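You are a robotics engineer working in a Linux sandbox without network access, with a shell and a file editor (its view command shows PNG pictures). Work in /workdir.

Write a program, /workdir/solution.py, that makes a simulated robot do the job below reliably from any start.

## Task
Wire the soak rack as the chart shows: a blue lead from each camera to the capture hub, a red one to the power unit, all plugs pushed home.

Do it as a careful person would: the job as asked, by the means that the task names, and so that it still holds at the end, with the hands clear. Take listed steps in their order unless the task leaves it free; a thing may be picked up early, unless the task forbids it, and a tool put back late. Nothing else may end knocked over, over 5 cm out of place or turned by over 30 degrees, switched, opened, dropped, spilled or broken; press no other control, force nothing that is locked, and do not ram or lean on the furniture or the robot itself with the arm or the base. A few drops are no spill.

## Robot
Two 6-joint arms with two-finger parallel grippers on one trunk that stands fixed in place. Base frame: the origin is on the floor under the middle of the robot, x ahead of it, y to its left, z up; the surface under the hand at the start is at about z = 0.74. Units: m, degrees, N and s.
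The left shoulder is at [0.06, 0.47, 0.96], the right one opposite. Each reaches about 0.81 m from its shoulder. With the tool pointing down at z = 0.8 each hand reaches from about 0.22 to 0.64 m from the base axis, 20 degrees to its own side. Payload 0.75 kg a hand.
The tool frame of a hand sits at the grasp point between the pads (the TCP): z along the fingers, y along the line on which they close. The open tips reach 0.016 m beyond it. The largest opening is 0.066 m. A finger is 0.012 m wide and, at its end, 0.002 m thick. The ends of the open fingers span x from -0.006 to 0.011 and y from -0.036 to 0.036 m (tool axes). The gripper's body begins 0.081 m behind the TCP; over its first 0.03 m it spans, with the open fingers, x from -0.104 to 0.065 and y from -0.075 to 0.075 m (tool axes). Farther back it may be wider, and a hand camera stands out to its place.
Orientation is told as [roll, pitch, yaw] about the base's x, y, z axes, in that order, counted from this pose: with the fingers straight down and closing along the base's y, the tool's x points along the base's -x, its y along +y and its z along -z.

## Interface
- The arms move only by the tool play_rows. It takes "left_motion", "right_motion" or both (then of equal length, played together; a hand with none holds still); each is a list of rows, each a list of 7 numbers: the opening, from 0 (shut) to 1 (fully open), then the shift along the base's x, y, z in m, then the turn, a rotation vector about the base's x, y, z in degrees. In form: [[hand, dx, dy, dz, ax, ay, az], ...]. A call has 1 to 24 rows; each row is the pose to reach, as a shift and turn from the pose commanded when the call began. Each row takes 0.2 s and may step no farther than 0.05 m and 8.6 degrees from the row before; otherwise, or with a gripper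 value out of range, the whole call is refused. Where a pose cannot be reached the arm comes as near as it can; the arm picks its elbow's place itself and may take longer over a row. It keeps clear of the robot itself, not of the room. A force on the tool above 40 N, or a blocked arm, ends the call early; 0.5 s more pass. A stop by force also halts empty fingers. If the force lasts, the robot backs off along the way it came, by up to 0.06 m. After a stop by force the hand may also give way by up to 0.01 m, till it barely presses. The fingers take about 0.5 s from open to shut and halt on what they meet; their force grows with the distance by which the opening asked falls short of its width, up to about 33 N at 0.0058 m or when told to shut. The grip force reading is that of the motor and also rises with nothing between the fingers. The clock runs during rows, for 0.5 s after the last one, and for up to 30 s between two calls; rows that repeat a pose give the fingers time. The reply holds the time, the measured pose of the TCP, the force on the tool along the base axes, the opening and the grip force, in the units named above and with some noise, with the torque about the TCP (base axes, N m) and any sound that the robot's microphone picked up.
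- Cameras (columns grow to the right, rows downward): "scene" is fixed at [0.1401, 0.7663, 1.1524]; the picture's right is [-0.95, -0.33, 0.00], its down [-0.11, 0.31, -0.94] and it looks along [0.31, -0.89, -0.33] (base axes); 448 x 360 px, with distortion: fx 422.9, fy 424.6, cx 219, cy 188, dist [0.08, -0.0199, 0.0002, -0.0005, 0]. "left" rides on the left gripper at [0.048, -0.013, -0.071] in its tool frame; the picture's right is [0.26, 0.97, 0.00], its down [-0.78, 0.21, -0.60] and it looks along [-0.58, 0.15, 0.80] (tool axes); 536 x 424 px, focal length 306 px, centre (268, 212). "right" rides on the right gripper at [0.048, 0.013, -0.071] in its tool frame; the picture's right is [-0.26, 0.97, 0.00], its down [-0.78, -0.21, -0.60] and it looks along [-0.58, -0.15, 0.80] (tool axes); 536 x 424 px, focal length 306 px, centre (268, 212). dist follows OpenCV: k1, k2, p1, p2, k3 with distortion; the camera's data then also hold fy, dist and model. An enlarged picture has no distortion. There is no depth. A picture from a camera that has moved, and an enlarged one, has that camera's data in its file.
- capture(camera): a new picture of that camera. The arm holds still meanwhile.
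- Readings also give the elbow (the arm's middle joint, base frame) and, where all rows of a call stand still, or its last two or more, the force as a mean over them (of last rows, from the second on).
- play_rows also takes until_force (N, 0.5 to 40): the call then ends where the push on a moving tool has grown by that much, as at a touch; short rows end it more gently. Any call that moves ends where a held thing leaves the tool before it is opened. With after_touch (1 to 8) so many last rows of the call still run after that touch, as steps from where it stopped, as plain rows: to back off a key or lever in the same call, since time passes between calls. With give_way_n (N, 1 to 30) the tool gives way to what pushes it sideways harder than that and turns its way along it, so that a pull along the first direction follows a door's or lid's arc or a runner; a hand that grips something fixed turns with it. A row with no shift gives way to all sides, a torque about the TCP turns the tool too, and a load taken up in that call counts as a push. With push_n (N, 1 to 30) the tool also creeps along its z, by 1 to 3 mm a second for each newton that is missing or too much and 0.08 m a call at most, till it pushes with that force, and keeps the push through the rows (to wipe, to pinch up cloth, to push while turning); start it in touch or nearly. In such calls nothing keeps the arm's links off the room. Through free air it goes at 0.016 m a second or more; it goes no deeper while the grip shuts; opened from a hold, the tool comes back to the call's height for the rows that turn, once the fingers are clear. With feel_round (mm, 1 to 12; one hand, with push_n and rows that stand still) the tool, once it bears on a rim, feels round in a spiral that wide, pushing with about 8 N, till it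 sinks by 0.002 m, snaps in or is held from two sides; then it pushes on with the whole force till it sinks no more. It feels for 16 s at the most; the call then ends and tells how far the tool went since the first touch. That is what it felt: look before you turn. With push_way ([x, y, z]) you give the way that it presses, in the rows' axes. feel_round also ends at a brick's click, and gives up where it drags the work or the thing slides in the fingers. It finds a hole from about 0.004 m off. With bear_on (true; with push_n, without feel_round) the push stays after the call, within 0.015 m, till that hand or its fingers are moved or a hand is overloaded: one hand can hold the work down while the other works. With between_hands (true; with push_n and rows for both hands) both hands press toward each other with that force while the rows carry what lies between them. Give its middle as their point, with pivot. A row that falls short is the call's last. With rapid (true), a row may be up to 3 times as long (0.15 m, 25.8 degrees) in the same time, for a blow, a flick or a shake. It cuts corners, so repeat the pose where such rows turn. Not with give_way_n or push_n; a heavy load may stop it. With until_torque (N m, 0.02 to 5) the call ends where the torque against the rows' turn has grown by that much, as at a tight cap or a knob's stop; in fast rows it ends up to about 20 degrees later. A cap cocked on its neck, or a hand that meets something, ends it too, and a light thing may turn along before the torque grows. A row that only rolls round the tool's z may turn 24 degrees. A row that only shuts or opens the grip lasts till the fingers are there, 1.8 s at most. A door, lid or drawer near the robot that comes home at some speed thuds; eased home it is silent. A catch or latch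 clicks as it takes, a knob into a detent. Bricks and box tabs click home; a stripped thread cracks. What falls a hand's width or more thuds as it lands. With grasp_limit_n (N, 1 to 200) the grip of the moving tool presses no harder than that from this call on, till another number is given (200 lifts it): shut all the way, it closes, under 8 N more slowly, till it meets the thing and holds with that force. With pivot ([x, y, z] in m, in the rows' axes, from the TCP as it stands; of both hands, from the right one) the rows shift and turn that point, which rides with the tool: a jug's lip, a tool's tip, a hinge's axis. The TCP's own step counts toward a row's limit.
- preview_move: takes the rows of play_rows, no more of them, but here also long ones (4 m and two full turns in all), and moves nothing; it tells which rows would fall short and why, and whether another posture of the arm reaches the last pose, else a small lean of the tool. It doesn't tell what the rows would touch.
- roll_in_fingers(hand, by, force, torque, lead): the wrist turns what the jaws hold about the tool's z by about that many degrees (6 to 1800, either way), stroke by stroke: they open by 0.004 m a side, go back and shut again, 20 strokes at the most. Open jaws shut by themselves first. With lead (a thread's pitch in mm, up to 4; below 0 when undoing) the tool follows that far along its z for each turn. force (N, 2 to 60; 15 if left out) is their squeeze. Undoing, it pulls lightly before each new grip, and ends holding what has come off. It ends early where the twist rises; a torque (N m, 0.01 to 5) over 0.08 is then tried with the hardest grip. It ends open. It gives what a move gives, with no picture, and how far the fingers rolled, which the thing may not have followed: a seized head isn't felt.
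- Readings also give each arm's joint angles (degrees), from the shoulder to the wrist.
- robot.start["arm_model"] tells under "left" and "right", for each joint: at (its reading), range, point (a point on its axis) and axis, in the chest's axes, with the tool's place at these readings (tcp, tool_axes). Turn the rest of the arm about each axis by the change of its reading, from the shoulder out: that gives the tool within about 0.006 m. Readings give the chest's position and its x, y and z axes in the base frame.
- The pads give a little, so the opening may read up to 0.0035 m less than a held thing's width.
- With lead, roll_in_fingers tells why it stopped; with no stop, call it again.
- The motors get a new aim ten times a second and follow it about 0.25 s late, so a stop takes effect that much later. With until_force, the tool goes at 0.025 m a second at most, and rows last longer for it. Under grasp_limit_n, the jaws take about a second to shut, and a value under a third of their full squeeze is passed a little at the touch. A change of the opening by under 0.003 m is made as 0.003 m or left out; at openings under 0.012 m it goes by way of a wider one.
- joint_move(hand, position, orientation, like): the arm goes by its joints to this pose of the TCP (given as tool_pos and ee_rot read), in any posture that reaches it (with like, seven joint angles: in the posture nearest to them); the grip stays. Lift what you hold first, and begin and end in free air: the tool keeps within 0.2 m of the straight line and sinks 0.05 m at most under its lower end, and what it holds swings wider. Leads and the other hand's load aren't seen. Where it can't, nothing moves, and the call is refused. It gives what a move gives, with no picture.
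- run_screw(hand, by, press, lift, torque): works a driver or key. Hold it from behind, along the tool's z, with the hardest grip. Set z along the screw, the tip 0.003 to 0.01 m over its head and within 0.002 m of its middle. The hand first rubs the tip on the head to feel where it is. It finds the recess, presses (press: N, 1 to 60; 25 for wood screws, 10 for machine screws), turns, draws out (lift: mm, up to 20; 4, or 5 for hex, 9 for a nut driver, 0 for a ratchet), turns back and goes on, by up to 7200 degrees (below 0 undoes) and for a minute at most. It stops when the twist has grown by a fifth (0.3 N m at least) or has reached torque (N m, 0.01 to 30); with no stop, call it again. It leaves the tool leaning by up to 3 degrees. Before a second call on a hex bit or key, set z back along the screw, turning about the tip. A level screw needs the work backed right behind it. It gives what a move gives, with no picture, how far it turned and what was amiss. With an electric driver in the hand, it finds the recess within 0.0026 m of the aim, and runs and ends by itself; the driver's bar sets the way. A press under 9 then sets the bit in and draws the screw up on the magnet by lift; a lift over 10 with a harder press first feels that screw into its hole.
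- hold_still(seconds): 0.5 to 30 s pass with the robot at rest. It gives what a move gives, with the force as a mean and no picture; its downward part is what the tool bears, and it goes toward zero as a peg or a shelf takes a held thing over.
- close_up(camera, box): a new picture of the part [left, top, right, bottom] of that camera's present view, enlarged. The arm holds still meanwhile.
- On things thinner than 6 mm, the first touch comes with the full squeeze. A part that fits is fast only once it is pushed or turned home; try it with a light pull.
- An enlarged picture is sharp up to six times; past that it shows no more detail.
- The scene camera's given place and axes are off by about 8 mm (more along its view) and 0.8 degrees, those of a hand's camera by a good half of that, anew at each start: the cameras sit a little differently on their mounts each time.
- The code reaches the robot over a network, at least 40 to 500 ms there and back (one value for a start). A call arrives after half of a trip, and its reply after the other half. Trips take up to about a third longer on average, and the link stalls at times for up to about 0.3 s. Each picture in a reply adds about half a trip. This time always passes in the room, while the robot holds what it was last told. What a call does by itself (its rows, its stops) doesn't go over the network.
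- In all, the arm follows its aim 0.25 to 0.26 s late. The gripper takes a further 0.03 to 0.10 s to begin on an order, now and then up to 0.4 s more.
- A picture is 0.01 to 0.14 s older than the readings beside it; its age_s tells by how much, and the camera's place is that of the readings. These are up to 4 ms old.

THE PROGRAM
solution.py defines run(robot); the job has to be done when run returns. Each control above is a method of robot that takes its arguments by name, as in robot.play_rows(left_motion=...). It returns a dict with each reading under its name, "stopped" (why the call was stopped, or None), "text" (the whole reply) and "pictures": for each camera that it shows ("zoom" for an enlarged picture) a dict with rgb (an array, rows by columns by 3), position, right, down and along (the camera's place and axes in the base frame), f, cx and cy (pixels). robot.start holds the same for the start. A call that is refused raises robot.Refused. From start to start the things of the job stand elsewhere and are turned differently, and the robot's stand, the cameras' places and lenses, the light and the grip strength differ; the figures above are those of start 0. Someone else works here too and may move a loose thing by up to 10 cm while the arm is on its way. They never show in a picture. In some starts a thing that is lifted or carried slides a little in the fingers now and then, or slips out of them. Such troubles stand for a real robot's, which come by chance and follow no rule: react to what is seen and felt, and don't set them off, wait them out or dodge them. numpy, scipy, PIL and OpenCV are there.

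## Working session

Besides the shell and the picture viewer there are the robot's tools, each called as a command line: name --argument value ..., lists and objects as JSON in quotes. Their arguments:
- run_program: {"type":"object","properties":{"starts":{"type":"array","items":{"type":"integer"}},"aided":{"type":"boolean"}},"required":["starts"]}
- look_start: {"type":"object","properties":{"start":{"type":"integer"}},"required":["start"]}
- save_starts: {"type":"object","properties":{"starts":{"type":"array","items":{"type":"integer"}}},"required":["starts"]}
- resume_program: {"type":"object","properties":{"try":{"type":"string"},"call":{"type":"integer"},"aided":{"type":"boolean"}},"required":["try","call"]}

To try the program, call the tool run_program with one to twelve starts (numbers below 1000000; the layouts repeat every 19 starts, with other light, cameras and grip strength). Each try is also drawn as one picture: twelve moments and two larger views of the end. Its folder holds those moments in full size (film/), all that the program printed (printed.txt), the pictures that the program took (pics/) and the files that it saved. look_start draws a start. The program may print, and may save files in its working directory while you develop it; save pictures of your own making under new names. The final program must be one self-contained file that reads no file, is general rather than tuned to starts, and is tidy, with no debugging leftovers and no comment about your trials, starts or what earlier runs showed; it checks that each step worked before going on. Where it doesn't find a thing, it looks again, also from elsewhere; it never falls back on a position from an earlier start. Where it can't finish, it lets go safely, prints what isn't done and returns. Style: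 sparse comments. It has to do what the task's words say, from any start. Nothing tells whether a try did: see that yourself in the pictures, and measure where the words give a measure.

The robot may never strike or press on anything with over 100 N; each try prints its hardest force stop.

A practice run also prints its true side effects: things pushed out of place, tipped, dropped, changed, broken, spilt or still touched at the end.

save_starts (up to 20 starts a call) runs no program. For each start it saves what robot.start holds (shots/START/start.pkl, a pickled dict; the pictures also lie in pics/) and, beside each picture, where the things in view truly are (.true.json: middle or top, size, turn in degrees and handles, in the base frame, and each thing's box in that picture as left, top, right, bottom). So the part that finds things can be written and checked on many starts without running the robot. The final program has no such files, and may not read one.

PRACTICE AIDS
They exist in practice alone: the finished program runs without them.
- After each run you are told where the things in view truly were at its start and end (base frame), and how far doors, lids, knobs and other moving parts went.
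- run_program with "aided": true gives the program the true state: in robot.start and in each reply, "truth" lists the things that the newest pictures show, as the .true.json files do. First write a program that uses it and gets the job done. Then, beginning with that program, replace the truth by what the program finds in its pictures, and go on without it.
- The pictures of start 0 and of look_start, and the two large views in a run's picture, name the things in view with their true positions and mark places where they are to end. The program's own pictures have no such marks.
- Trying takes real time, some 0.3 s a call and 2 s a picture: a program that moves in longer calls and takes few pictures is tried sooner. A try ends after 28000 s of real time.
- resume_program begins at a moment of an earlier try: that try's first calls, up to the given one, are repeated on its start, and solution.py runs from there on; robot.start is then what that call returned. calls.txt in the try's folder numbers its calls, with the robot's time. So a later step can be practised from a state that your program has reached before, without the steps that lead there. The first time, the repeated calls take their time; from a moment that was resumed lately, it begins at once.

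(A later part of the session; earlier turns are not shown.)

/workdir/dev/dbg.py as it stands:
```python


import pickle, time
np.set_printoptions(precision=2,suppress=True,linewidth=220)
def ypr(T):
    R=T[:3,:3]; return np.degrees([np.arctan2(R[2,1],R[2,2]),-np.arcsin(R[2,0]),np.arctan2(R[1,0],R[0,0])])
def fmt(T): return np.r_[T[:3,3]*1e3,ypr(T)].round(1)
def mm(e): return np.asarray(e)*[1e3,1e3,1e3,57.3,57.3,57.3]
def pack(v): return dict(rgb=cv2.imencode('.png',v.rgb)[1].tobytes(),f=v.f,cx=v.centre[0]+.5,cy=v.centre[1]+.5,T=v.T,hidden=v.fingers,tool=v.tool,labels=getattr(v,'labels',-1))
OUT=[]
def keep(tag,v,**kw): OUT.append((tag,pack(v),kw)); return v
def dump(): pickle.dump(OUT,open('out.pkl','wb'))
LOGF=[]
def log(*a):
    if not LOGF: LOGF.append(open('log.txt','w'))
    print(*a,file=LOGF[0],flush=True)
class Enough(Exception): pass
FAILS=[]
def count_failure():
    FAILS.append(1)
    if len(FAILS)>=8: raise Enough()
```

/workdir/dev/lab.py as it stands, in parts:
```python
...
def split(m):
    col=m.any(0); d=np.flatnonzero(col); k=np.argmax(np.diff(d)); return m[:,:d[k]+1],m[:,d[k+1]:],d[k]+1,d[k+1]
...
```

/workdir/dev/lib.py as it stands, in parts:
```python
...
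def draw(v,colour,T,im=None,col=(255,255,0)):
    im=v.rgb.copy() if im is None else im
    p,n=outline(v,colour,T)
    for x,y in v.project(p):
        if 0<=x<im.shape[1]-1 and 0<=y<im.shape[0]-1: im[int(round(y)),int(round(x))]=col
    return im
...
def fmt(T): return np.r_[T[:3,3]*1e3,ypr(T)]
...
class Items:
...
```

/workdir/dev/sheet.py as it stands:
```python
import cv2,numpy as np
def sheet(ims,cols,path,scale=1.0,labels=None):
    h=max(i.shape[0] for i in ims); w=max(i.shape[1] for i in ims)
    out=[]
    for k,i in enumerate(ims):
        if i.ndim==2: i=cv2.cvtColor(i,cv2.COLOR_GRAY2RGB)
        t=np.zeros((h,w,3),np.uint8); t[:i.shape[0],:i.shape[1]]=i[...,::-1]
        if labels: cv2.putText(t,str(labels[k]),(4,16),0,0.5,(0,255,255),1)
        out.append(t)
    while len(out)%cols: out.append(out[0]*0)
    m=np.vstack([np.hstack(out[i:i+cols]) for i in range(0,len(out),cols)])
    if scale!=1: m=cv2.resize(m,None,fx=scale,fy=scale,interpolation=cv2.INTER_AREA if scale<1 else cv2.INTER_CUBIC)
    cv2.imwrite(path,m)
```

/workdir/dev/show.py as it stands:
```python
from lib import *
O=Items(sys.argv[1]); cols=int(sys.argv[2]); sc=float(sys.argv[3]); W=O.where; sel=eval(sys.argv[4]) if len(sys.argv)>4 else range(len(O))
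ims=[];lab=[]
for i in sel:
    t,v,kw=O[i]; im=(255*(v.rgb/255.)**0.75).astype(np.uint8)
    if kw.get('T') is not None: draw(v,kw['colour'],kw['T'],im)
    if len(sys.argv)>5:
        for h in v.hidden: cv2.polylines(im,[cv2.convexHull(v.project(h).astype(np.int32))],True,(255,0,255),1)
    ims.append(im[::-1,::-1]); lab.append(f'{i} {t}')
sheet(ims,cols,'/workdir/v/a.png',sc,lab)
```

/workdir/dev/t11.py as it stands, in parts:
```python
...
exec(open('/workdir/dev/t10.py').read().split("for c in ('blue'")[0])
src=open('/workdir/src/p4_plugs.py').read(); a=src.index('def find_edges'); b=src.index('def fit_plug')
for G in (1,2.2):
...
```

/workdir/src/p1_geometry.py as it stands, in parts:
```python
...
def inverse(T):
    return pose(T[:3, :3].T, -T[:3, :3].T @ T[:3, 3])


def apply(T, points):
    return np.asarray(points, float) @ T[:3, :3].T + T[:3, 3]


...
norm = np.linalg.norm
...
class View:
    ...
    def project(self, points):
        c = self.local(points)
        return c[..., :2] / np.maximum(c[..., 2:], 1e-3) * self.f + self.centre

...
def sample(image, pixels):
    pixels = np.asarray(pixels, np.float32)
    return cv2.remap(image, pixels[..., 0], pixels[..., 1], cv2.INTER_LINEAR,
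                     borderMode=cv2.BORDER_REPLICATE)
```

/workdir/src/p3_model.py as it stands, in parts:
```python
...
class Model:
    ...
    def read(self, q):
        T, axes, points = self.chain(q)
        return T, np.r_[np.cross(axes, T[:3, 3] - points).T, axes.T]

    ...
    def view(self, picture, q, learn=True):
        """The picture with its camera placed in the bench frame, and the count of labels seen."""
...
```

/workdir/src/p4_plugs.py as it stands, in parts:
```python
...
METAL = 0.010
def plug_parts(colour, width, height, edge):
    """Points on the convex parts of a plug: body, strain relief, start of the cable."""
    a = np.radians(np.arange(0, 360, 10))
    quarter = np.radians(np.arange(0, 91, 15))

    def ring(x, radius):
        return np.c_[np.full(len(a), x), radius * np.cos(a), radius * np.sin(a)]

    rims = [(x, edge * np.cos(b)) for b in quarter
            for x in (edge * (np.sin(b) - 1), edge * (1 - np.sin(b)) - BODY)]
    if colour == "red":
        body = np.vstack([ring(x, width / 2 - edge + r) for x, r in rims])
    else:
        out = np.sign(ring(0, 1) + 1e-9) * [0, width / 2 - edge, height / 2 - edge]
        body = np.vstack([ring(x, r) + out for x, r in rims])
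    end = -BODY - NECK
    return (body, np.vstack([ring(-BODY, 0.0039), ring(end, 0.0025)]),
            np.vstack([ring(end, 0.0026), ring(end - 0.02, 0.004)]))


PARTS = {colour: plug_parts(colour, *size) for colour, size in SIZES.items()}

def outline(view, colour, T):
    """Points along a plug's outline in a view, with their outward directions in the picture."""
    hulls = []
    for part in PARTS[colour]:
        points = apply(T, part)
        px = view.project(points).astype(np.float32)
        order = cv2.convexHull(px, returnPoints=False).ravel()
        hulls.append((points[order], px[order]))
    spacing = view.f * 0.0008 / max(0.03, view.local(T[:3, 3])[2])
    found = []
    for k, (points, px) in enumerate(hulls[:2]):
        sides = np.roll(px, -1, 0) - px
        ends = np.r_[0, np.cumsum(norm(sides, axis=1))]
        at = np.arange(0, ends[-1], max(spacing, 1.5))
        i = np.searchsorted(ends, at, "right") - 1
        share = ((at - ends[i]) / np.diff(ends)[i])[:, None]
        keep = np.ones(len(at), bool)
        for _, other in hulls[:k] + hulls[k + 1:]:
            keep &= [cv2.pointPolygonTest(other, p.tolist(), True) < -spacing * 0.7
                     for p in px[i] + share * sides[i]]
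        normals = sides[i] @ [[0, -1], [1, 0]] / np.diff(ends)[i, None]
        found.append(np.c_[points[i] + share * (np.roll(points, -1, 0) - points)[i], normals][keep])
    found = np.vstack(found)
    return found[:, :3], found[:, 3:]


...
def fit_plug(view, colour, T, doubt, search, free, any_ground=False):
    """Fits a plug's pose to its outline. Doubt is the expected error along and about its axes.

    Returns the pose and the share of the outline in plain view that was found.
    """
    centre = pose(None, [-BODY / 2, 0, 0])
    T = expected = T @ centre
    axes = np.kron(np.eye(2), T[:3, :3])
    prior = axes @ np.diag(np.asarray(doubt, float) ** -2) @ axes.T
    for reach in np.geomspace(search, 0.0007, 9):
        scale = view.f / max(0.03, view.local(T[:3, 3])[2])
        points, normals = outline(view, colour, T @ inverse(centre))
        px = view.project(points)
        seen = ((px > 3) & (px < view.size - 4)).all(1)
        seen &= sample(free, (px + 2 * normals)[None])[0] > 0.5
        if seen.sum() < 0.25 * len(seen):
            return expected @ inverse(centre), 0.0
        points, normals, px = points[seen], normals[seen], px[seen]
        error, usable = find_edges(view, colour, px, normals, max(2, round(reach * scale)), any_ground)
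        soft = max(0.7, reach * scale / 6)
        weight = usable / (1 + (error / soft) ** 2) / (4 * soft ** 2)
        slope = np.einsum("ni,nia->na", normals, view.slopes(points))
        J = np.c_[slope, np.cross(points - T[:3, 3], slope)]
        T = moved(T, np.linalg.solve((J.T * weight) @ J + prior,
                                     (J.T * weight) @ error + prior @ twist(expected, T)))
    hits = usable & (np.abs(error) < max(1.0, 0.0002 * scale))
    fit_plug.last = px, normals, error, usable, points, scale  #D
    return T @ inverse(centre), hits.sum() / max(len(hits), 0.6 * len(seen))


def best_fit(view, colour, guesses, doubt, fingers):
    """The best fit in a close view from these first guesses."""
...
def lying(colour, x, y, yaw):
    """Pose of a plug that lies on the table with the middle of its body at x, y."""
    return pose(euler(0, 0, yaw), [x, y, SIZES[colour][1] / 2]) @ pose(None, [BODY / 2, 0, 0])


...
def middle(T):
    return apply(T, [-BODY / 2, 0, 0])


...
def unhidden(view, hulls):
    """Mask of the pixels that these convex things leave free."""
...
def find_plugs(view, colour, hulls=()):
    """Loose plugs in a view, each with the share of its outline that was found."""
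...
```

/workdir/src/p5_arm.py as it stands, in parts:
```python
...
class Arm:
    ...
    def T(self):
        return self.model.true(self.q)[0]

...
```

```bash
cd /workdir && sed -n '/== blue plug for camera B.*t 1876.9/,/== blue plug for camera A.*2198/p' runs/015_start1/log.txt | cut -c1-160 | grep -v "    step" | head -75; python dev/show.py 015_start1 4 0.85 "[126,256,257,258,259,260,261,262,263,265,284,286]"
```

```text
== blue plug for camera B [-117.8  109.5    5.     0.    -0.   -34.1] t 1876.9 pic 259
  moved blue plug for camera B [-117.8  109.5    5.     0.    -0.   -34.1] [-111.   112.     4.5    3.5    0.1  -44.6] 0.84
  close [-111.6  112.3    4.3    2.     2.   -44.8] 0.83
  plan ('left', -22)
  grip -15 30 5.0
  hover [ 0.5 -0.1  0.8 -2.9 -2.2 -0.2] 0.93
  at [-0.15 -0.54 -0.66  0.09 -0.25  0.18] -0.0
  held [-1.5  0.1  0.5  0.8  2.  -0.1] 0.99 labels 1 play [ 0.    0.   -0.    0.01 -0.01 -0.  ] tip in plug [-13.71  -0.19  -2.62]
  lined [27.77 -1.09  0.04 -0.67 -2.04  0.05] 14
    push 3 [ 0.43 -0.56 -0.15] [ 0.16 -0.45 -0.37] [-21.5, 17.1, 5.9] False
    push 6.5 [ 0.93 -0.42 -0.43] [ 0.07 -0.45 -0.42] [-25.7, 17.0, 8.8] False
    push 10 [ 1.39 -0.01 -0.98] [ 0.52 -0.51 -1.11] [-18.4, 2.6, 10.0] False
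  held [-0.3  0.1  0.6 -0.  -1.2  0.5] 1.0 labels 1 play [ 0.01 -0.   -0.01  0.   -0.02 -0.  ] tip in plug [-13.53  -0.16  -2.89]
  lined [28.22  0.41 -1.99  0.08  1.41 -0.26] 13
    push 3 [ 0.74 -0.76 -0.1 ] [ 0.15 -0.47 -0.28] [-18.3, 12.8, 8.8] False
    push 6.5 [ 0.81 -0.41 -0.34] [ 0.16 -0.57 -0.38] [-27.4, 19.4, 9.3] False
    push 10 [ 1.22  0.09 -0.51] [ 0.43 -0.53 -1.17] [-22.5, 7.6, 11.0] False
  held [-0.1 -0.   0.4 -0.2 -1.  -0. ] 1.0 labels 1 play [ 0.  0.  0.  0.  0. -0.] tip in plug [-13.44  -0.13  -3.02]
  lined [28.38  0.14 -1.58  0.28  1.41  0.05] 13
    push 3 [ 1.03 -0.   -0.75] [-0.02 -0.14 -0.33] [-22.3, 17.6, 7.3] False
    push 6.5 [ 1.28  0.34 -1.11] [-0.02 -0.25 -0.23] [-29.4, 21.3, 9.1] False
  held [-0.1 -0.  -0.4 -0.1  1.3 -0.1] 1.0 labels 1 play [ 0.01 -0.01 -0.01 -0.   -0.03 -0.  ] tip in plug [-13.28  -0.12  -2.97]
  lined [26.79  0.59 -1.59  0.25 -1.04  0.1 ] 13
    push 3 [ 0.79 -0.54  0.94] [-0.37 -0.52  0.12] [-20.6, 16.9, 6.6] False
    push 6.5 [ 1.06 -0.25  0.72] [-0.28 -0.6  -0.35] [-20.7, 11.9, 9.1] False
    push 10 [1.11 0.35 0.56] [-0.09 -0.7  -0.47] [-27.5, 14.3, 9.5] False
  held [ 0.  -0.   0.2 -0.1 -1.  -0. ] 1.0 labels 1 play [ 0.   -0.   -0.01 -0.   -0.01 -0.  ] tip in plug [-13.36  -0.12  -2.99]
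  lined [27.97  0.9  -1.65  0.08  1.16  0.07] 13
    push 3 [ 1.08 -1.41  0.09] [-0.13 -0.38 -0.38] [-15.4, 10.5, 7.9] False
    push 6.5 [ 1.38 -1.39 -0.82] [ 0.23 -0.36 -0.82] [-14.4, 4.0, 8.2] False
    push 10 [ 1.78 -1.03 -1.25] [ 0.42 -0.36 -0.84] [-19.2, 3.7, 10.7] False
  held [-0.5  0.1  1.8 -0.5 -5.7  0.3] 1.0 labels 1 play [-0.   -0.01 -0.01 -0.01 -0.01 -0.  ] tip in plug [-13.24  -0.09  -3.47]
  lined [29.23 -0.37 -2.16  0.58  5.98  0.22] 9
  held [ 0.1  0.1 -0.2 -0.2  0.2  0. ] 1.0 labels 1 play [ 0.01 -0.   -0.01  0.01 -0.03 -0.01] tip in plug [-13.34  -0.13  -3.34]
  lined [26.   -0.25  0.69  0.45 -0.13  0.16] 9
    push 3 [ 0.52 -2.94 -1.73] [ 0.11 -0.29  0.11] [-20.8, 16.9, 3.3] False
    push 6.5 [ 0.67 -3.86 -2.4 ] [ 0.2  -0.47 -0.37] [-14.4, 4.4, 6.7] False
    push 10 [ 0.66 -4.14 -2.72] [ 0.39 -0.46 -0.51] [-32.6, 20.0, 5.0] False
  FAILED it did not go into its socket
       ['heard: pop']
  home [ 0.1  0.  -0.3  0.6 -0.1 -0.1] 0.98
  home [ 0.1 -0.1 -0.3  0.6 -0.   0. ] 0.97
  home [ 0.1  0.  -0.2  0.3 -0.   0.1] 0.96
  home [ 0.2 -0.2 -0.3  0.8 -0.1  0. ] 0.97
  home [-0.7 -0.1 -0.   0.  -0.   1.9] 0.05
  home [ 0.7 -0.   0.1  0.  -0.1  0.3] 1.0
  home [ 0.6  0.2  0.1  0.1 -0.2 -0.1] 1.0
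  home [-0.2 -0.1  0.  -0.6 -0.1 -1.4] 1.0
  home [ 0.6  0.2  0.3  0.  -0.3 -0.4] 1.0
  home [ 0.3  0.  -0.1  1.3  0.1 -0.1] 0.99
  home [ 0.6  0.1 -0.1  0.1 -0.1 -0.3] 0.99
  home [ 0.7 -0.1 -0.2 -0.1 -0.1 -0.3] 0.98
  home [ 0.4 -0.  -0.2  0.1 -0.1 -0.3] 0.99
  home [ 0.4 -0.1 -0.2 -0.  -0.1 -0.4] 0.98
  home [ 0.2 -0.1 -0.3  0.  -0.1 -0.8] 0.96
== blue plug for camera B [-46. 120.   5.   0.  -0.   0.] t 2066.7 pic 284
  moved blue plug for camera B [-46. 120.   5.   0.  -0.   0.] [-52.1 115.6   5.4  -1.8  -0.6 -19. ] 0.75
  close [-52.5 116.   10.6  33.2  -4.3 -18.4] 0.75
  plan ('left', -30)
  grip -14 30 -0.3
  hover [ 1.  -1.2 -1.9  0.6  3.6 -2. ] 0.59
  at [-0.29  0.1  -1.05  0.17 -0.02  0.1 ] 30.0
  held [-2.  -0.2 -1.  -2.   5.6 -0.8] 0.96 labels 2 play [ 0.01 -0.   -0.01 -0.01 -0.03 -0.02] tip in plug [-11.95  -0.07   2.45]
  lined [26.48 -0.84 -1.69  1.82 -5.64  1.08] 14
  held [-0.  -0.1 -0.  -0.8 -0.1 -0.2] 1.0 labels 2 play [ 0.   -0.01 -0.01 -0.02  0.01 -0.01] tip in plug [-11.93  -0.06   2.46]
  lined [27.18  0.13 -0.01  0.62  0.12  0.17] 14
    push 3 [ 1.03 -0.51 -0.12] [-0.02 -0.24 -0.12] [-17.2, 15.0, 7.4] False
    push 6.5 [ 1.18 -0.57 -0.28] [ 0.31 -0.32 -0.59] [-16.5, 7.5, 7.8] False
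    push 10 [ 1.57 -0.18 -0.58] [ 0.31 -0.32 -0.59] [-19.4, 4.5, 7.2] False
  held [-0.   0.1  0.8  0.7 -2.5  0.3] 0.99 labels 2 play [ 0.    0.01  0.   -0.01 -0.02 -0.02] tip in plug [-11.79  -0.08   2.21]
  lined [28.98 -0.53  0.6  -0.61  2.96 -0.13] 14
    push 3 [ 1.41 -0.46 -0.35] [-0.11 -0.28 -0.23] [-21.4, 18.7, 7.2] False
    push 6.5 [ 1.56 -0.07 -0.6 ] [ 0.06 -0.37 -0.53] [-20.5, 11.0, 8.5] False
    push 10 [ 1.81  0.04 -0.87] [-0.11 -0.5  -0.23] [-27.7, 17.6, 8.9] False
  held [ 0.   0.2  0.2  0.6 -0.8  0.4] 0.94 labels 2 play [-0.    0.    0.01 -0.01  0.01 -0.01] tip in plug [-11.81  -0.16   2.19]
```

View /workdir/v/a.png

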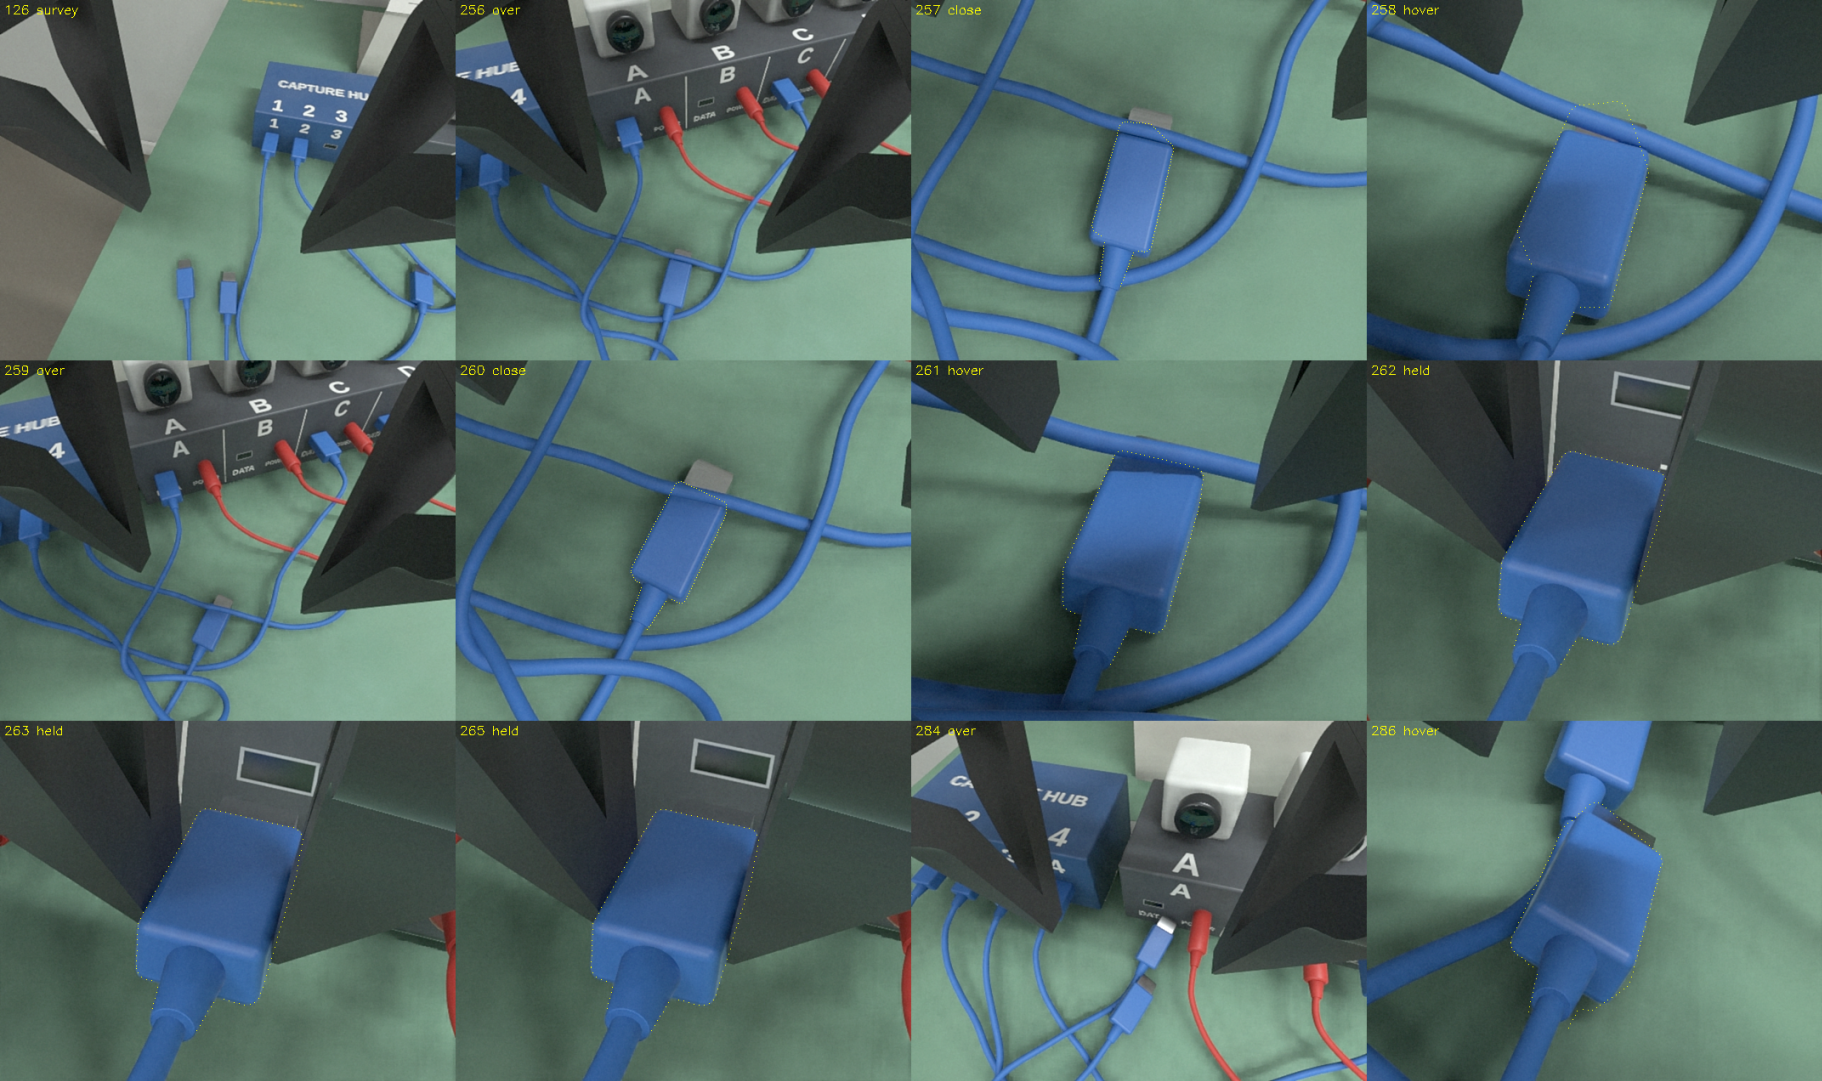

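```bash
cd /workdir && sed -n '/== blue plug for camera B.*t 2066/,$p' runs/015_start1/log.txt | cut -c1-160 | grep -v -E "    step|  home|lined" | tail -n +14 | head -80; cat runs/015_start1/printed.txt | tail -20
```

```text
    push 3 [ 1.41 -0.46 -0.35] [-0.11 -0.28 -0.23] [-21.4, 18.7, 7.2] False
    push 6.5 [ 1.56 -0.07 -0.6 ] [ 0.06 -0.37 -0.53] [-20.5, 11.0, 8.5] False
    push 10 [ 1.81  0.04 -0.87] [-0.11 -0.5  -0.23] [-27.7, 17.6, 8.9] False
  held [ 0.   0.2  0.2  0.6 -0.8  0.4] 0.94 labels 2 play [-0.    0.    0.01 -0.01  0.01 -0.01] tip in plug [-11.81  -0.16   2.19]
    push 3 [ 1.37 -0.5  -1.21] [ 0.08 -0.4   0.01] [-16.4, 13.5, 6.9] False
    push 6.5 [ 1.75  0.14 -1.27] [-0.08 -0.8  -0.61] [-22.8, 13.6, 8.6] False
    push 10 [ 2.26  0.37 -2.59] [ 0.34 -0.77 -0.94] [-13.1, -4.1, 6.4] False
  held [-0.3  0.1  0.6  0.5 -1.8  0.3] 0.93 labels 2 play [-0.01  0.    0.   -0.03  0.   -0.02] tip in plug [-11.46  -0.17   1.93]
    push 3 [ 0.84 -1.75 -0.09] [ 0.   -0.22  0.15] [-10.1, 5.7, 3.5] False
    push 6.5 [ 1.04 -1.5  -0.38] [ 0.   -0.21  0.05] [-19.4, 10.5, 4.7] False
    push 10 [ 1.28 -1.62 -0.93] [ 0.01 -0.52 -0.16] [-27.8, 18.0, 6.4] False
  held [ 0.1 -0.   0.2  0.3 -1.  -0.3] 0.9 labels 2 play [ 0.01 -0.   -0.   -0.    0.01 -0.01] tip in plug [-11.51  -0.17   1.92]
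    push 3 [ 1.57 -1.26 -0.22] [ 0.16 -0.34 -0.15] [-17.5, 15.4, 6.0] False
    push 6.5 [ 1.82 -0.87 -0.48] [ 0.25 -0.44 -0.2 ] [-25.2, 18.7, 7.8] False
    push 10 [ 5.59  0.22 -0.38] [ 0.51 -0.34 -0.45] [-26.3, 15.4, 4.2] False
       ['heard: snap']
    push 14 [10.28  1.04 -0.23] [ 1.04 -0.18 -0.14] [-21.9, 6.8, 0.6] True
== blue plug for camera A [  0.4 122.2  32.    0.8   0.1  -0.1] t 2198.7 pic 294
  close [ -2.4 119.5  34.5  91.4   1.1  -5.4] 0.08
  moved blue plug for camera A [-21.  122.2   5.    0.   -0.    0. ] [ -9.3 115.5   4.7   0.6   0.4 -14.4] 1.0
  close [ -9.8 114.7   4.    2.6   3.4 -15.8] 1.0
  plan ('left', -22)
  grip -14 30 12.7
  hover [-0.2 -0.   1.2 -2.2 -2.8 -0.1] 1.0
  at [-1.51 -1.42 -0.21  0.02  0.11 -0.18] 0.0
  held [-0.8  0.1  0.4  0.1 -0.4 -0.1] 1.0 labels 1 play [ 0.01 -0.   -0.01  0.   -0.02 -0.  ] tip in plug [-12.07  -0.11  -2.54]
    push 3 [ 0.95 -0.46 -0.01] [ 0.06 -0.67 -0.23] [-21.9, 15.2, 8.7] False
    push 6.5 [ 1.15 -0.17 -0.22] [ 0.25 -0.65 -0.56] [-25.1, 14.2, 10.0] False
    push 10 [ 1.59  0.37 -0.47] [ 0.34 -0.75 -0.72] [-27.5, 11.6, 10.5] False
  held [-0.1 -0.   0.1  0.1 -0.   0. ] 1.0 labels 1 play [ 0.   -0.   -0.01 -0.   -0.02 -0.  ] tip in plug [-11.99  -0.09  -2.62]
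    push 3 [ 1.01 -0.57 -0.31] [ 0.1  -0.63 -0.2 ] [-21.2, 14.2, 9.1] False
    push 6.5 [ 1.4  -0.13 -0.21] [ 0.19 -0.62 -0.36] [-13.9, 2.9, 8.2] False
    push 10 [ 1.44  0.26 -0.47] [ 0.2  -0.74 -0.16] [-26.9, 10.9, 9.7] False
  held [ 0.   0.   0.1  0.  -0.4  0.1] 1.0 labels 1 play [ 0.   -0.   -0.01 -0.   -0.01 -0.  ] tip in plug [-12.03  -0.1   -2.62]
    push 3 [ 1.06 -0.25 -1.1 ] [-0.28 -0.32 -0.12] [-16.8, 12.1, 6.9] False
    push 6.5 [ 1.5  -0.06 -1.27] [-0.27 -0.44  0.08] [-27.1, 16.9, 9.2] False
    push 10 [ 1.8   0.43 -1.37] [-0.18 -0.43 -0.18] [-27.5, 11.8, 9.5] False
  held [-0.  -0.   0.   0.  -0.1 -0. ] 1.0 labels 1 play [ 0.   -0.   -0.01 -0.   -0.01 -0.  ] tip in plug [-12.01  -0.09  -2.63]
    push 3 [ 1.11  0.15 -0.3 ] [-0.12 -0.34 -0.42] [-20.3, 13.4, 9.6] False
    push 6.5 [ 1.31  0.25 -0.31] [-0.12 -0.34 -0.42] [-28.4, 16.3, 12.2] False
    push 10 [ 1.55  0.49 -0.37] [ 0.16 -0.43 -0.7 ] [-19.4, 3.6, 10.8] False
  held [-0.   0.   0.2 -0.1 -0.6  0. ] 1.0 labels 1 play [ 0.02  0.   -0.    0.02 -0.03 -0.01] tip in plug [-12.03  -0.1   -2.64]
    push 3 [ 2.42 -1.19 -0.01] [-0.15 -0.26  0.08] [-18.3, 12.3, 5.5] False
    push 6.5 [ 4.46 -0.52 -0.17] [ 0.23 -0.27 -0.16] [-21.8, 11.7, 7.0] False
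       ['heard: snap']
    push 10 [9.36 0.08 0.06] [ 0.52 -0.    0.16] [-22.5, 8.5, 2.5] True
While drawing a red lead back: it lies out of reach
Trying the red plug for camera B again: it sits badly in the fingers
Trying the blue plug for camera B again: it was not found
Trying the blue plug for camera B again: it was not found
Trying the blue plug for camera B again: it was not found
Trying the blue plug for camera B again: it was not found
Trying the blue plug for camera B again: the fingers closed to 0 mm
Trying the blue plug for camera B again: it did not go into its socket
All the plugs are home.
```

```bash
cd /workdir && cat > dev/pushes2.py <<'E'
import sys,re,numpy as np
np.set_printoptions(precision=1,suppress=True,linewidth=200)
def arrs(l): return [np.array(m.replace(',',' ').split(),float) for m in re.findall(r'\[([^\]\']*)\]',l)]
OFF=((0, 0), (0, 0), (0, 1.2), (0, -1.2), (1.2, 0), (-1.2, 0))
for run in sys.argv[1:]:
    L=open(f'/workdir/runs/{run}/log.txt').read().splitlines(); tries=[]
    for l in L:
        if l.startswith('=='): name=l[3:l.index('[')]; k=-1
        if l.startswith('  plan'): side=l[9:13]
        if l.startswith('  held'): lab=int(re.search(r'labels (\d+)',l).group(1))
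        if l.startswith('    step'): step=arrs(l)[0]
        if l.startswith('    push 3'): k+=1; tries.append(dict(name=name,k=k,side=side,lab=lab,step=step,p=[]))
        if l.startswith('    push'): tries[-1]['p'].append(arrs(l)[0]); tries[-1]['ok']=l.endswith('True')
        if l.startswith('  home') and tries and 'home' not in tries[-1]: tries[-1]['home']=arrs(l)[0]
    for t in tries:
        if 'blue' in t['name'] or not t['ok']:
            o=np.r_[0,OFF[t['k']%6]]
            print(run[4:],t['name'][:4],t['name'].split('for')[1][:12].ljust(12),t['side'],t['k'],'lab',t['lab'],'OK ' if t['ok'] else 'no ',t['step']+o,'x',np.array([p[0] for p in t['p']]),'end',(t['p'][-1]+o)[1:])
E
python dev/pushes2.py 015_start1 015_start14 015_start17
```

```text
start1 blue  hub port 4  left 0 lab 5 OK  [ 0.7 -0.8 -0.1] x [1.1 4.8 9.4] end [1.  0.3]
start1 blue  camera D    righ 0 lab 3 OK  [ 1.9 -0.1 -0.2] x [ 4.5  6.5 11.4] end [-0.1 -0.3]
start1 blue  hub port 2  left 0 lab 3 OK  [ 0.9 -0.6  0. ] x [2.5 4.8 9.6] end [ 1.1 -0.1]
start1 blue  camera C    righ 0 lab 5 OK  [ 2.1  0.5 -0.2] x [ 3.   3.2  6.9 11.6] end [ 0.2 -0.4]
start1 blue  hub port 1  left 0 lab 3 OK  [ 1.  -0.8  0. ] x [2.6 5.  9.3] end [0.8 0.3]
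start1 blue  hub port 3  left 0 lab 4 OK  [ 0.7 -0.7  0. ] x [ 1.7  4.9 10. ] end [ 1.3 -0.1]
start1 blue  camera A    left 0 lab 2 no  [ 0.7 -0.7 -0.2] x [1.1 1.6 1.9] end [ 0.5 -0.4]
start1 blue  camera A    left 1 lab 2 OK  [ 1.1 -0.6  0.1] x [1.3 1.6 5.2 9.7] end [ 1.9 -0.2]
start1 blue  camera B    left 0 lab 1 no  [ 0.2 -0.9  0.1] x [0.4 0.9 1.4] end [-0. -1.]
start1 blue  camera B    left 1 lab 1 no  [ 0.7 -0.8  0.3] x [0.7 0.8 1.2] end [ 0.1 -0.5]
start1 blue  camera B    left 2 lab 1 no  [ 1.1 -0.5  0.5] x [1.  1.3] end [0.3 0.1]
start1 blue  camera B    left 3 lab 1 no  [ 0.5 -0.9 -0. ] x [0.8 1.1 1.1] end [ 0.3 -0.6]
start1 blue  camera B    left 4 lab 1 no  [ 0.9 -0.7  0.1] x [1.1 1.4 1.8] end [ 0.2 -1.2]
start1 blue  camera B    left 5 lab 1 no  [ 0.5 -1.9 -0.6] x [0.5 0.7 0.7] end [-5.3 -2.7]
start1 blue  camera B    left 0 lab 2 no  [ 0.8 -0.8  0.1] x [1.  1.2 1.6] end [-0.2 -0.6]
start1 blue  camera B    left 1 lab 2 no  [ 1.  -0.8  0. ] x [1.4 1.6 1.8] end [ 0.  -0.9]
start1 blue  camera B    left 2 lab 2 no  [ 1.2 -0.7  0.2] x [1.4 1.8 2.3] end [ 0.4 -1.4]
start1 blue  camera B    left 3 lab 2 no  [ 0.7 -1.1 -0.9] x [0.8 1.  1.3] end [-1.6 -2.1]
start1 blue  camera B    left 4 lab 2 OK  [ 1.1  0.1 -0. ] x [ 1.6  1.8  5.6 10.3] end [ 2.2 -0.2]
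start1 blue  camera A    left 0 lab 1 no  [ 0.8 -0.7  0.2] x [0.9 1.1 1.6] end [ 0.4 -0.5]
start1 blue  camera A    left 1 lab 1 no  [ 0.8 -0.9 -0. ] x [1.  1.4 1.4] end [ 0.3 -0.5]
start1 blue  camera A    left 2 lab 1 no  [ 0.7 -0.6  0.3] x [1.1 1.5 1.8] end [ 0.4 -0.2]
start1 blue  camera A    left 3 lab 1 no  [ 0.7 -0.1 -1.4] x [1.1 1.3 1.6] end [ 0.5 -1.6]
start1 blue  camera A    left 4 lab 1 OK  [ 0.9 -0.1  0.1] x [2.4 4.5 9.4] end [1.3 0.1]
start14 blue  hub port 4  left 0 lab 4 no  [ 1.9 -1.  -0.6] x [2.1 2.3 2.8] end [-0.8 -0.7]
start14 blue  hub port 4  left 1 lab 4 no  [ 2.5 -0.5  0.1] x [2.7 2.9 3. ] end [-0.7 -0.3]
start14 blue  hub port 4  left 2 lab 4 OK  [ 2.5 -0.3  0.7] x [ 3.   6.  11.3] end [0.9 0.5]
start14 blue  camera D    righ 0 lab 3 OK  [ 1.4  0.4 -0.7] x [1.8 4.9 9.8] end [-0.8 -0.4]
start14 blue  hub port 2  left 0 lab 3 OK  [ 1.9 -0.3  0.1] x [ 3.1  6.3 11.4] end [1.1 0.3]
start14 blue  camera C    righ 0 lab 4 no  [ 1.   1.  -0.4] x [1. 1. 1.] end [ 3.8 -3. ]
start14 blue  camera C    righ 1 lab 4 OK  [ 1.4  0.5 -0.7] x [ 1.6  1.8  6.  10.2] end [-0.6 -0.8]
start14 blue  hub port 1  left 0 lab 3 no  [ 1.8 -0.9 -0.2] x [2.1 2.7 3. ] end [-0.6 -0.5]
start14 blue  hub port 1  left 1 lab 3 OK  [ 2.5 -0.5 -0.2] x [ 2.8  6.  10.9] end [ 0.7 -0. ]
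start14 blue  camera B    righ 0 lab 5 no  [ 1.4  0.5 -0.4] x [1.6 1.8 2. ] end [ 0.9 -1.1]
start14 blue  camera B    righ 1 lab 5 no  [ 1.5  0.5 -0.3] x [1.6 1.8 1.5] end [ 1.1 -0.8]
start14 blue  camera B    righ 2 lab 5 OK  [1.7 0.3 1.5] x [ 3.2  5.5  6.5 10.6] end [-0.4  0.2]
start14 blue  hub port 3  left 0 lab 3 no  [ 2.3 -0.3 -0.6] x [2.5 2.5 2.7] end [-0.3 -0.8]
start14 blue  hub port 3  left 1 lab 3 no  [ 2.3 -0.3  0.1] x [2.5 2.9 3.2] end [-0.2 -0.4]
start14 blue  hub port 3  left 2 lab 3 OK  [ 1.7 -0.2  0.2] x [ 2.7  5.6 11.4] end [0.9 0. ]
start17 blue  camera D    righ 0 lab 6 OK  [ 1.7  0.9 -0.1] x [ 3.   5.5  6.6 10.8] end [ 1.2 -0.3]
start17 blue  hub port 4  left 0 lab 4 OK  [ 2.  -0.6  0.1] x [ 3.7  5.4  6.7 10.8] end [ 1. -0.]
start17 blue  camera B    left 0 lab 2 OK  [ 1.  -0.2  0.4] x [ 2.9  4.  10.4] end [0.8 0.1]
start17 blue  hub port 1  left 0 lab 3 OK  [ 1.7 -0.1  0.4] x [4.2 8.9] end [-0.4  0.2]
start17 blue  hub port 2  left 0 lab 3 OK  [ 2.1 -0.7  0.2] x [ 3.3  5.9 10.4] end [0.2 0.1]
start17 blue  camera C    righ 0 lab 4 OK  [1.8 1.8 0.5] x [ 3.6  4.3  6.  10.9] end [0.8 1.3]
start17 blue  hub port 3  left 0 lab 3 OK  [ 2.9 -1.   0. ] x [ 3.6  5.7  6.4 10.7] end [0.5 0.3]
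start17 blue  camera A    left 0 lab 1 no  [ 2.  -1.7  0.4] x [2.3 2.3 2.5] end [-0.3 -0.6]
start17 blue  camera A    left 1 lab 1 OK  [ 1.6 -1.2  0.4] x [ 2.3  4.4  6.1 10.6] end [1.1 0. ]
```

```bash
cd /workdir && cat >> dev/pushes2.py <<'E'
if len(sys.argv)>1:
    import collections
    for run in sys.argv[1:]:
        S=collections.defaultdict(list); cur=[]
        for l in open(f'/workdir/runs/{run}/log.txt'):
            if l.startswith('=='): name=l[3:7]; k=-1
            if l.startswith('  plan'): side=l[9:13]
            if l.startswith('    step'): cur.append(arrs(l)[0])
            if l.startswith('    push 3'):
                k+=1
                if k<2: S[side,name].append(cur)
                cur=[]
        for key,v in S.items(): v=np.array(v); print('#',run,key,len(v),'x',v.mean(0)[:,0],'y',v.mean(0)[:,1],v.std(0)[3:,1],'z',v.mean(0)[:,2],v.std(0)[3:,2])
E
python dev/pushes2.py 015_start1 015_start14 015_start17 | grep '^#'; grep -h "  home" runs/015_start17/log.txt | head -16
```

```text
# 015_start1 ('left', 'blue') 12 x [-11.4  -7.5  -4.3  -1.4   0.4   0.8] y [-0.   0.2 -0.1 -0.1 -0.5 -0.8] [0.7 0.3 0.1] z [ 0.1 -0.1  0.   0.3  0.1  0.1] [0.5 0.2 0.1]
# 015_start1 ('righ', 'blue') 2 x [-11.6  -7.4  -4.1  -1.4   0.1   2. ] y [ 0.7  0.9  0.2 -0.4 -0.4  0.2] [0.3 0.6 0.3] z [-0.4 -0.1  0.8 -0.1 -0.3 -0.2] [0.3 0.  0. ]
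# 015_start1 ('left', 'red ') 1 x [-12.1  -7.9  -4.   -1.7   0.2   0.4] y [ 0.5  0.3 -0.1  0.   0.   0.1] [0. 0. 0.] z [-0.7  0.4 -0.1 -0.7 -0.   0.1] [0. 0. 0.]
# 015_start1 ('righ', 'red ') 7 x [-11.1  -7.7  -4.2  -1.3   0.8   2. ] y [-0.6  0.3  0.1 -0.3 -0.2  0.1] [0.6 0.7 0.2] z [ 0.  -0.6 -0.1  0.2 -0.  -0.4] [0.5 0.3 0.4]
# 015_start14 ('left', 'blue') 7 x [-11.5  -7.5  -4.1  -1.8   1.    2.2] y [ 0.1 -0.  -0.1  0.1 -0.1 -0.5] [0.5 0.2 0.3] z [ 0.2  0.1  0.5  0.1 -0.1 -0.2] [0.3 0.3 0.3]
# 015_start14 ('righ', 'blue') 5 x [-11.6  -7.4  -4.1  -1.6   0.8   1.3] y [ 0.3  0.5 -0.1 -0.   0.1  0.6] [0.4 0.2 0.2] z [ 0.4  0.2  0.1 -0.  -0.3 -0.5] [0.4 0.4 0.2]
# 015_start14 ('righ', 'red ') 8 x [-11.2  -7.4  -4.2  -1.4   0.6   1.4] y [-0.4 -0.1  0.1 -0.  -0.6 -0.6] [0.6 0.3 0.2] z [-0.3 -0.1 -0.1 -0.  -0.1 -0.3] [0.3 0.2 0.2]
# 015_start17 ('righ', 'blue') 2 x [-11.2  -7.6  -4.2  -1.3   1.2   1.8] y [-0.6  0.2 -1.2  0.4  0.6  1.3] [0.3 0.1 0.4] z [-0.5 -1.  -1.3  1.4  0.8  0.2] [0.7 0.4 0.3]
# 015_start17 ('left', 'blue') 7 x [-11.2  -7.3  -4.8  -1.6   0.7   1.9] y [ 0.1 -0.1  0.3 -0.2 -0.2 -0.8] [0.4 0.4 0.5] z [ 0.3 -0.  -0.3  0.3  0.2  0.3] [0.5 0.2 0.2]
# 015_start17 ('left', 'red ') 1 x [-11.3  -6.9  -4.6  -1.2  -0.    1. ] y [ 0.2  0.1 -0.3 -0.1 -0.2 -0.8] [0. 0. 0.] z [-0.4  0.2 -0.1  0.8  0.9  0.6] [0. 0. 0.]
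# 015_start17 ('righ', 'red ') 7 x [-11.8  -7.4  -4.1  -1.7   0.8   1.3] y [ 0.   0.4  0.3 -0.   0.7  1.1] [0.6 0.6 0.3] z [-0.5  0.   0.3 -0.1 -0.2 -0. ] [0.6 0.3 0.2]
  home [ 0.3 -0.1 -0.1  1.3  0.3 -0.1] 1.0
  home [ 0.5  0.  -0.1 -0.5  0.2 -0.1] 0.99
  home [ 0.7 -0.2  0.1  0.1 -0.2  0.4] 0.99
  home [ 0.5  0.1  0.1  0.1 -0.4 -0.4] 0.83
  home [ 0.2  0.1 -0.  -1.   0.1 -0. ] 0.98
  home [-0.8 -0.4  0.1 -0.6 -0.1 -0.4] 1.0
  home [ 0.7  0.   0.1  0.2 -0.2 -0.5] 0.96
  home [ 0.7 -0.1  0.1  0.1 -0.2  1.4] 1.0
  home [ 0.4 -0.2 -0.1 -0.5  0.1 -0.1] 0.99
  home [ 0.9 -0.2 -0.2  1.5  0.7  0.2] 0.95
  home [ 0.1 -0.   0.1  0.1 -0.3 -1. ] 0.94
  home [ 0.3  0.2  0.3 -0.  -0.3 -0.9] 1.0
  home [ 0.4  0.  -0.1 -0.8  0.2 -0.1] 0.96
  home [ 0.4  0.1 -0.1 -0.8  0.2 -0.1] 0.89
  home [ 0.5 -0.   0.1  0.1 -0.2 -0.6] 0.97
  home [ 0.9  0.1  0.1  0.1 -0.2 -0.2] 1.0
```

```bash
cd /workdir && python - <<'E'
s=open('src/p4_plugs.py').read()
s=s.replace('''    """Points on the convex parts of a plug: body, strain relief, start of the cable."""''','''    """Points on the convex parts of a plug: body, strain relief, start of the cable, metal."""''')
s=s.replace("""        body = np.vstack([ring(x, width / 2 - edge + r) for x, r in rims])
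""","""        body = np.vstack([ring(x, width / 2 - edge + r) for x, r in rims])
        metal = np.vstack([ring(0, 0.0028), ring(METAL, 0.0028)])
""")
s=s.replace("""        body = np.vstack([ring(x, r) + out for x, r in rims])
""","""        body = np.vstack([ring(x, r) + out for x, r in rims])
        metal = np.array(list(itertools.product((0, METAL), (-0.006, 0.006), (-0.0023, 0.0023))))
""")
s=s.replace("""            np.vstack([ring(end, 0.0026), ring(end - 0.02, 0.004)]))""","""            np.vstack([ring(end, 0.0026), ring(end - 0.02, 0.004)]), metal)""")
s=s.replace('''def outline(view, colour, T):
    """Points along a plug's outline in a view, with their outward directions in the picture."""
    hulls = []
    for part in PARTS[colour]:''','''def outline(view, colour, T, against_metal=True):
    """Points along a plug's outline in a view, with their outward directions in the picture."""
    hulls = []
    from_behind = apply(inverse(T), view.T[:3, 3])[0] < 0
    for part in PARTS[colour][:3 if against_metal and from_behind else 4]:''')
s=s.replace("points, normals = outline(view, colour, T @ inverse(centre))","points, normals = outline(view, colour, T @ inverse(centre), any_ground)")
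s=s.replace("    fit_plug.last = px, normals, error, usable, points, scale  #D\n","")
open('src/p4_plugs.py','w').write(s)
E
cat > dev/t32.py <<'E'
from lib import *
O=Items('015_start1'); P=np.array([-0.123,0.119,0.005])
for i in list(range(124,143))+list(range(247,257)):
    t,v,kw=O[i]; px=v.project(P)
    if (px>10).all() and (px<v.size-10).all() and sample(unhidden(v,v.fingers),px[None,None])[0,0]>0.5:
        f=find_plugs(v,'blue'); free=unhidden(v,v.fingers)
        r=[fit_plug(v,'blue',lying('blue',*P[:2],a),[0.006, 0.004, 0.001, 0.05, 0.05, 0.2], 0.005, free) for a in(-35,145)]
        r2=[fit_plug(v,'blue',lying('blue',*P[:2],a),[0.006, 0.004, 0.001, 0.05, 0.05, 0.2], 0.005, free,True) for a in(-35,145)]
        print(i,t,[(fmt(T).round().tolist(),round(s,2)) for T,s in f if norm(middle(T)-P)<0.05],[round(float(s),2) for T,s in r+r2])
O=Items('015_start14')
for i in (12,62):
    t,v,kw=O[i]; print([(fmt(T).round().tolist(),round(s,2)) for T,s in find_plugs(v,'blue')])
for i in (180,183):
    t,v,kw=O[i]; T0=O[i-1][2]['T']; T,s=best_fit(v,'blue',[T0], [0.002, 0.002, 0.001, 0.1, 0.05, 0.05], v.fingers); print(t,fmt(inverse(T0)@T),s)
E
python dev/t32.py
```

```text
126 survey [([-147.0, 123.0, 5.0, 0.0, -0.0, 176.0], np.float64(0.6))] [0.29, 0.34, 0.4, 0.38]
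127 survey [([-148.0, 126.0, 5.0, -1.0, 0.0, 172.0], np.float64(0.6))] [0.43, 0.61, 0.56, 0.61]
136 survey [([-110.0, 120.0, 5.0, 2.0, -0.0, -7.0], np.float64(0.59))] [0.35, 0.58, 0.5, 0.54]
249 survey [([-114.0, 112.0, 5.0, -2.0, -0.0, -32.0], np.float64(0.67))] [0.7, 0.57, 0.65, 0.55]
250 survey [([-113.0, 113.0, 5.0, 0.0, 0.0, -33.0], np.float64(0.71))] [0.77, 0.68, 0.81, 0.71]
256 over [([-114.0, 113.0, 5.0, 3.0, -0.0, -33.0], np.float64(0.88))] [0.88, 0.7, 0.8, 0.73]
[([-25.0, 298.0, 4.0, 0.0, -0.0, 2.0], np.float64(1.0))]
[([-25.0, 298.0, 4.0, 0.0, -0.0, 2.0], np.float64(1.0))]
hover [ 2.   0.7  1.7 -1.2  0.2  1.8] 0.2
hover [ 1.6  0.5  0.9 -1.   1.   1.1] 0.2894736842105263
```

```bash
cd /workdir && cat > dev/t33.py <<'E'
from lib import *
O=Items('015_start14'); ims=[];lab=[]
for i in (179,180,183):
    t,v,kw=O[i]; T0=O[i-1][2].get('T',kw['T']); im=v.rgb.copy(); draw(v,'blue',T0,im,(255,0,0))
    T,s=fit_plug(v,'blue',T0,[0.004, 0.004, 0.002, 0.1, 0.05, 0.1],0.006,unhidden(v,v.fingers),True); draw(v,'blue',T,im); print(t,fmt(T0),fmt(inverse(T0)@T),s,v.labels)
    ims.append(im[::-1,::-1]); lab.append(f'{i} {t}')
sheet(ims,3,'/workdir/v/a.png',1,lab)
E
python dev/t33.py; sed -n 474,495p runs/015_start14/log.txt | cut -c1-160
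```

```text
close [-193.9  249.1    5.5   -2.8   -0.6 -137.6] [ 0.  -0.   0.1  0.1 -0.1 -0. ] 0.957983193277311 -1
hover [-193.9  249.1    5.5   -2.8   -0.6 -137.6] [ 5.3  0.7  5.8 -1.6 -1.7  1.1] 0.6666666666666666 -1
hover [-193.9  249.1    4.9   -4.3    0.7 -137.4] [ 5.9  0.3  5.9 -1.1 -0.8  0.5] 0.5733333333333334 -1
  moved blue plug for camera A [-156.4  251.9    4.3   -1.8   -0.7   20.3] [-156.2  271.2    4.2   -1.4   -0.2  116.4] 1.0
  close [-156.3  271.     4.7   -0.1   -0.1  116.6] 1.0
  plan None
  relay left -20 180 [-178.8  250.1    5.     0.    -0.   -85. ]
  grip -14 30 22.1
  hover [-0.5 -0.5  0.   0.3  1.5 -0.4] 0.81
  at [ 0.86  1.35 -0.02  0.38  0.08  0.46] 0.0
== blue plug for camera A [-178.8  250.1    5.     0.    -0.   -85. ] t 1758.7 pic 178
  moved blue plug for camera A [-178.8  250.1    5.     0.    -0.   -85. ] [-194.   248.9    4.8    1.     0.1 -137.6] 1.0
  close [-193.9  249.1    5.5   -2.8   -0.6 -137.6] 0.96
  plan None
  relay left -20 180 [-193.8  250.1    5.     0.    -0.   -85. ]
  grip -14 30 10.7
  hover [ 2.1  0.7  1.9 -0.9  0.   1.7] 0.14
  FAILED it is no longer where it was
== blue plug for camera A [-193.9  249.1    5.5   -2.8   -0.6 -137.6] t 1778.8 pic 181
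  close [-193.9  249.1    4.9   -4.3    0.7 -137.4] 0.94
  plan None
  relay left -20 180 [-193.8  250.1    5.     0.    -0.   -85. ]
  grip -14 30 11.1
  hover [ 1.6  0.5  0.9 -1.   1.   1.1] 0.23
  FAILED it is no longer where it was
```

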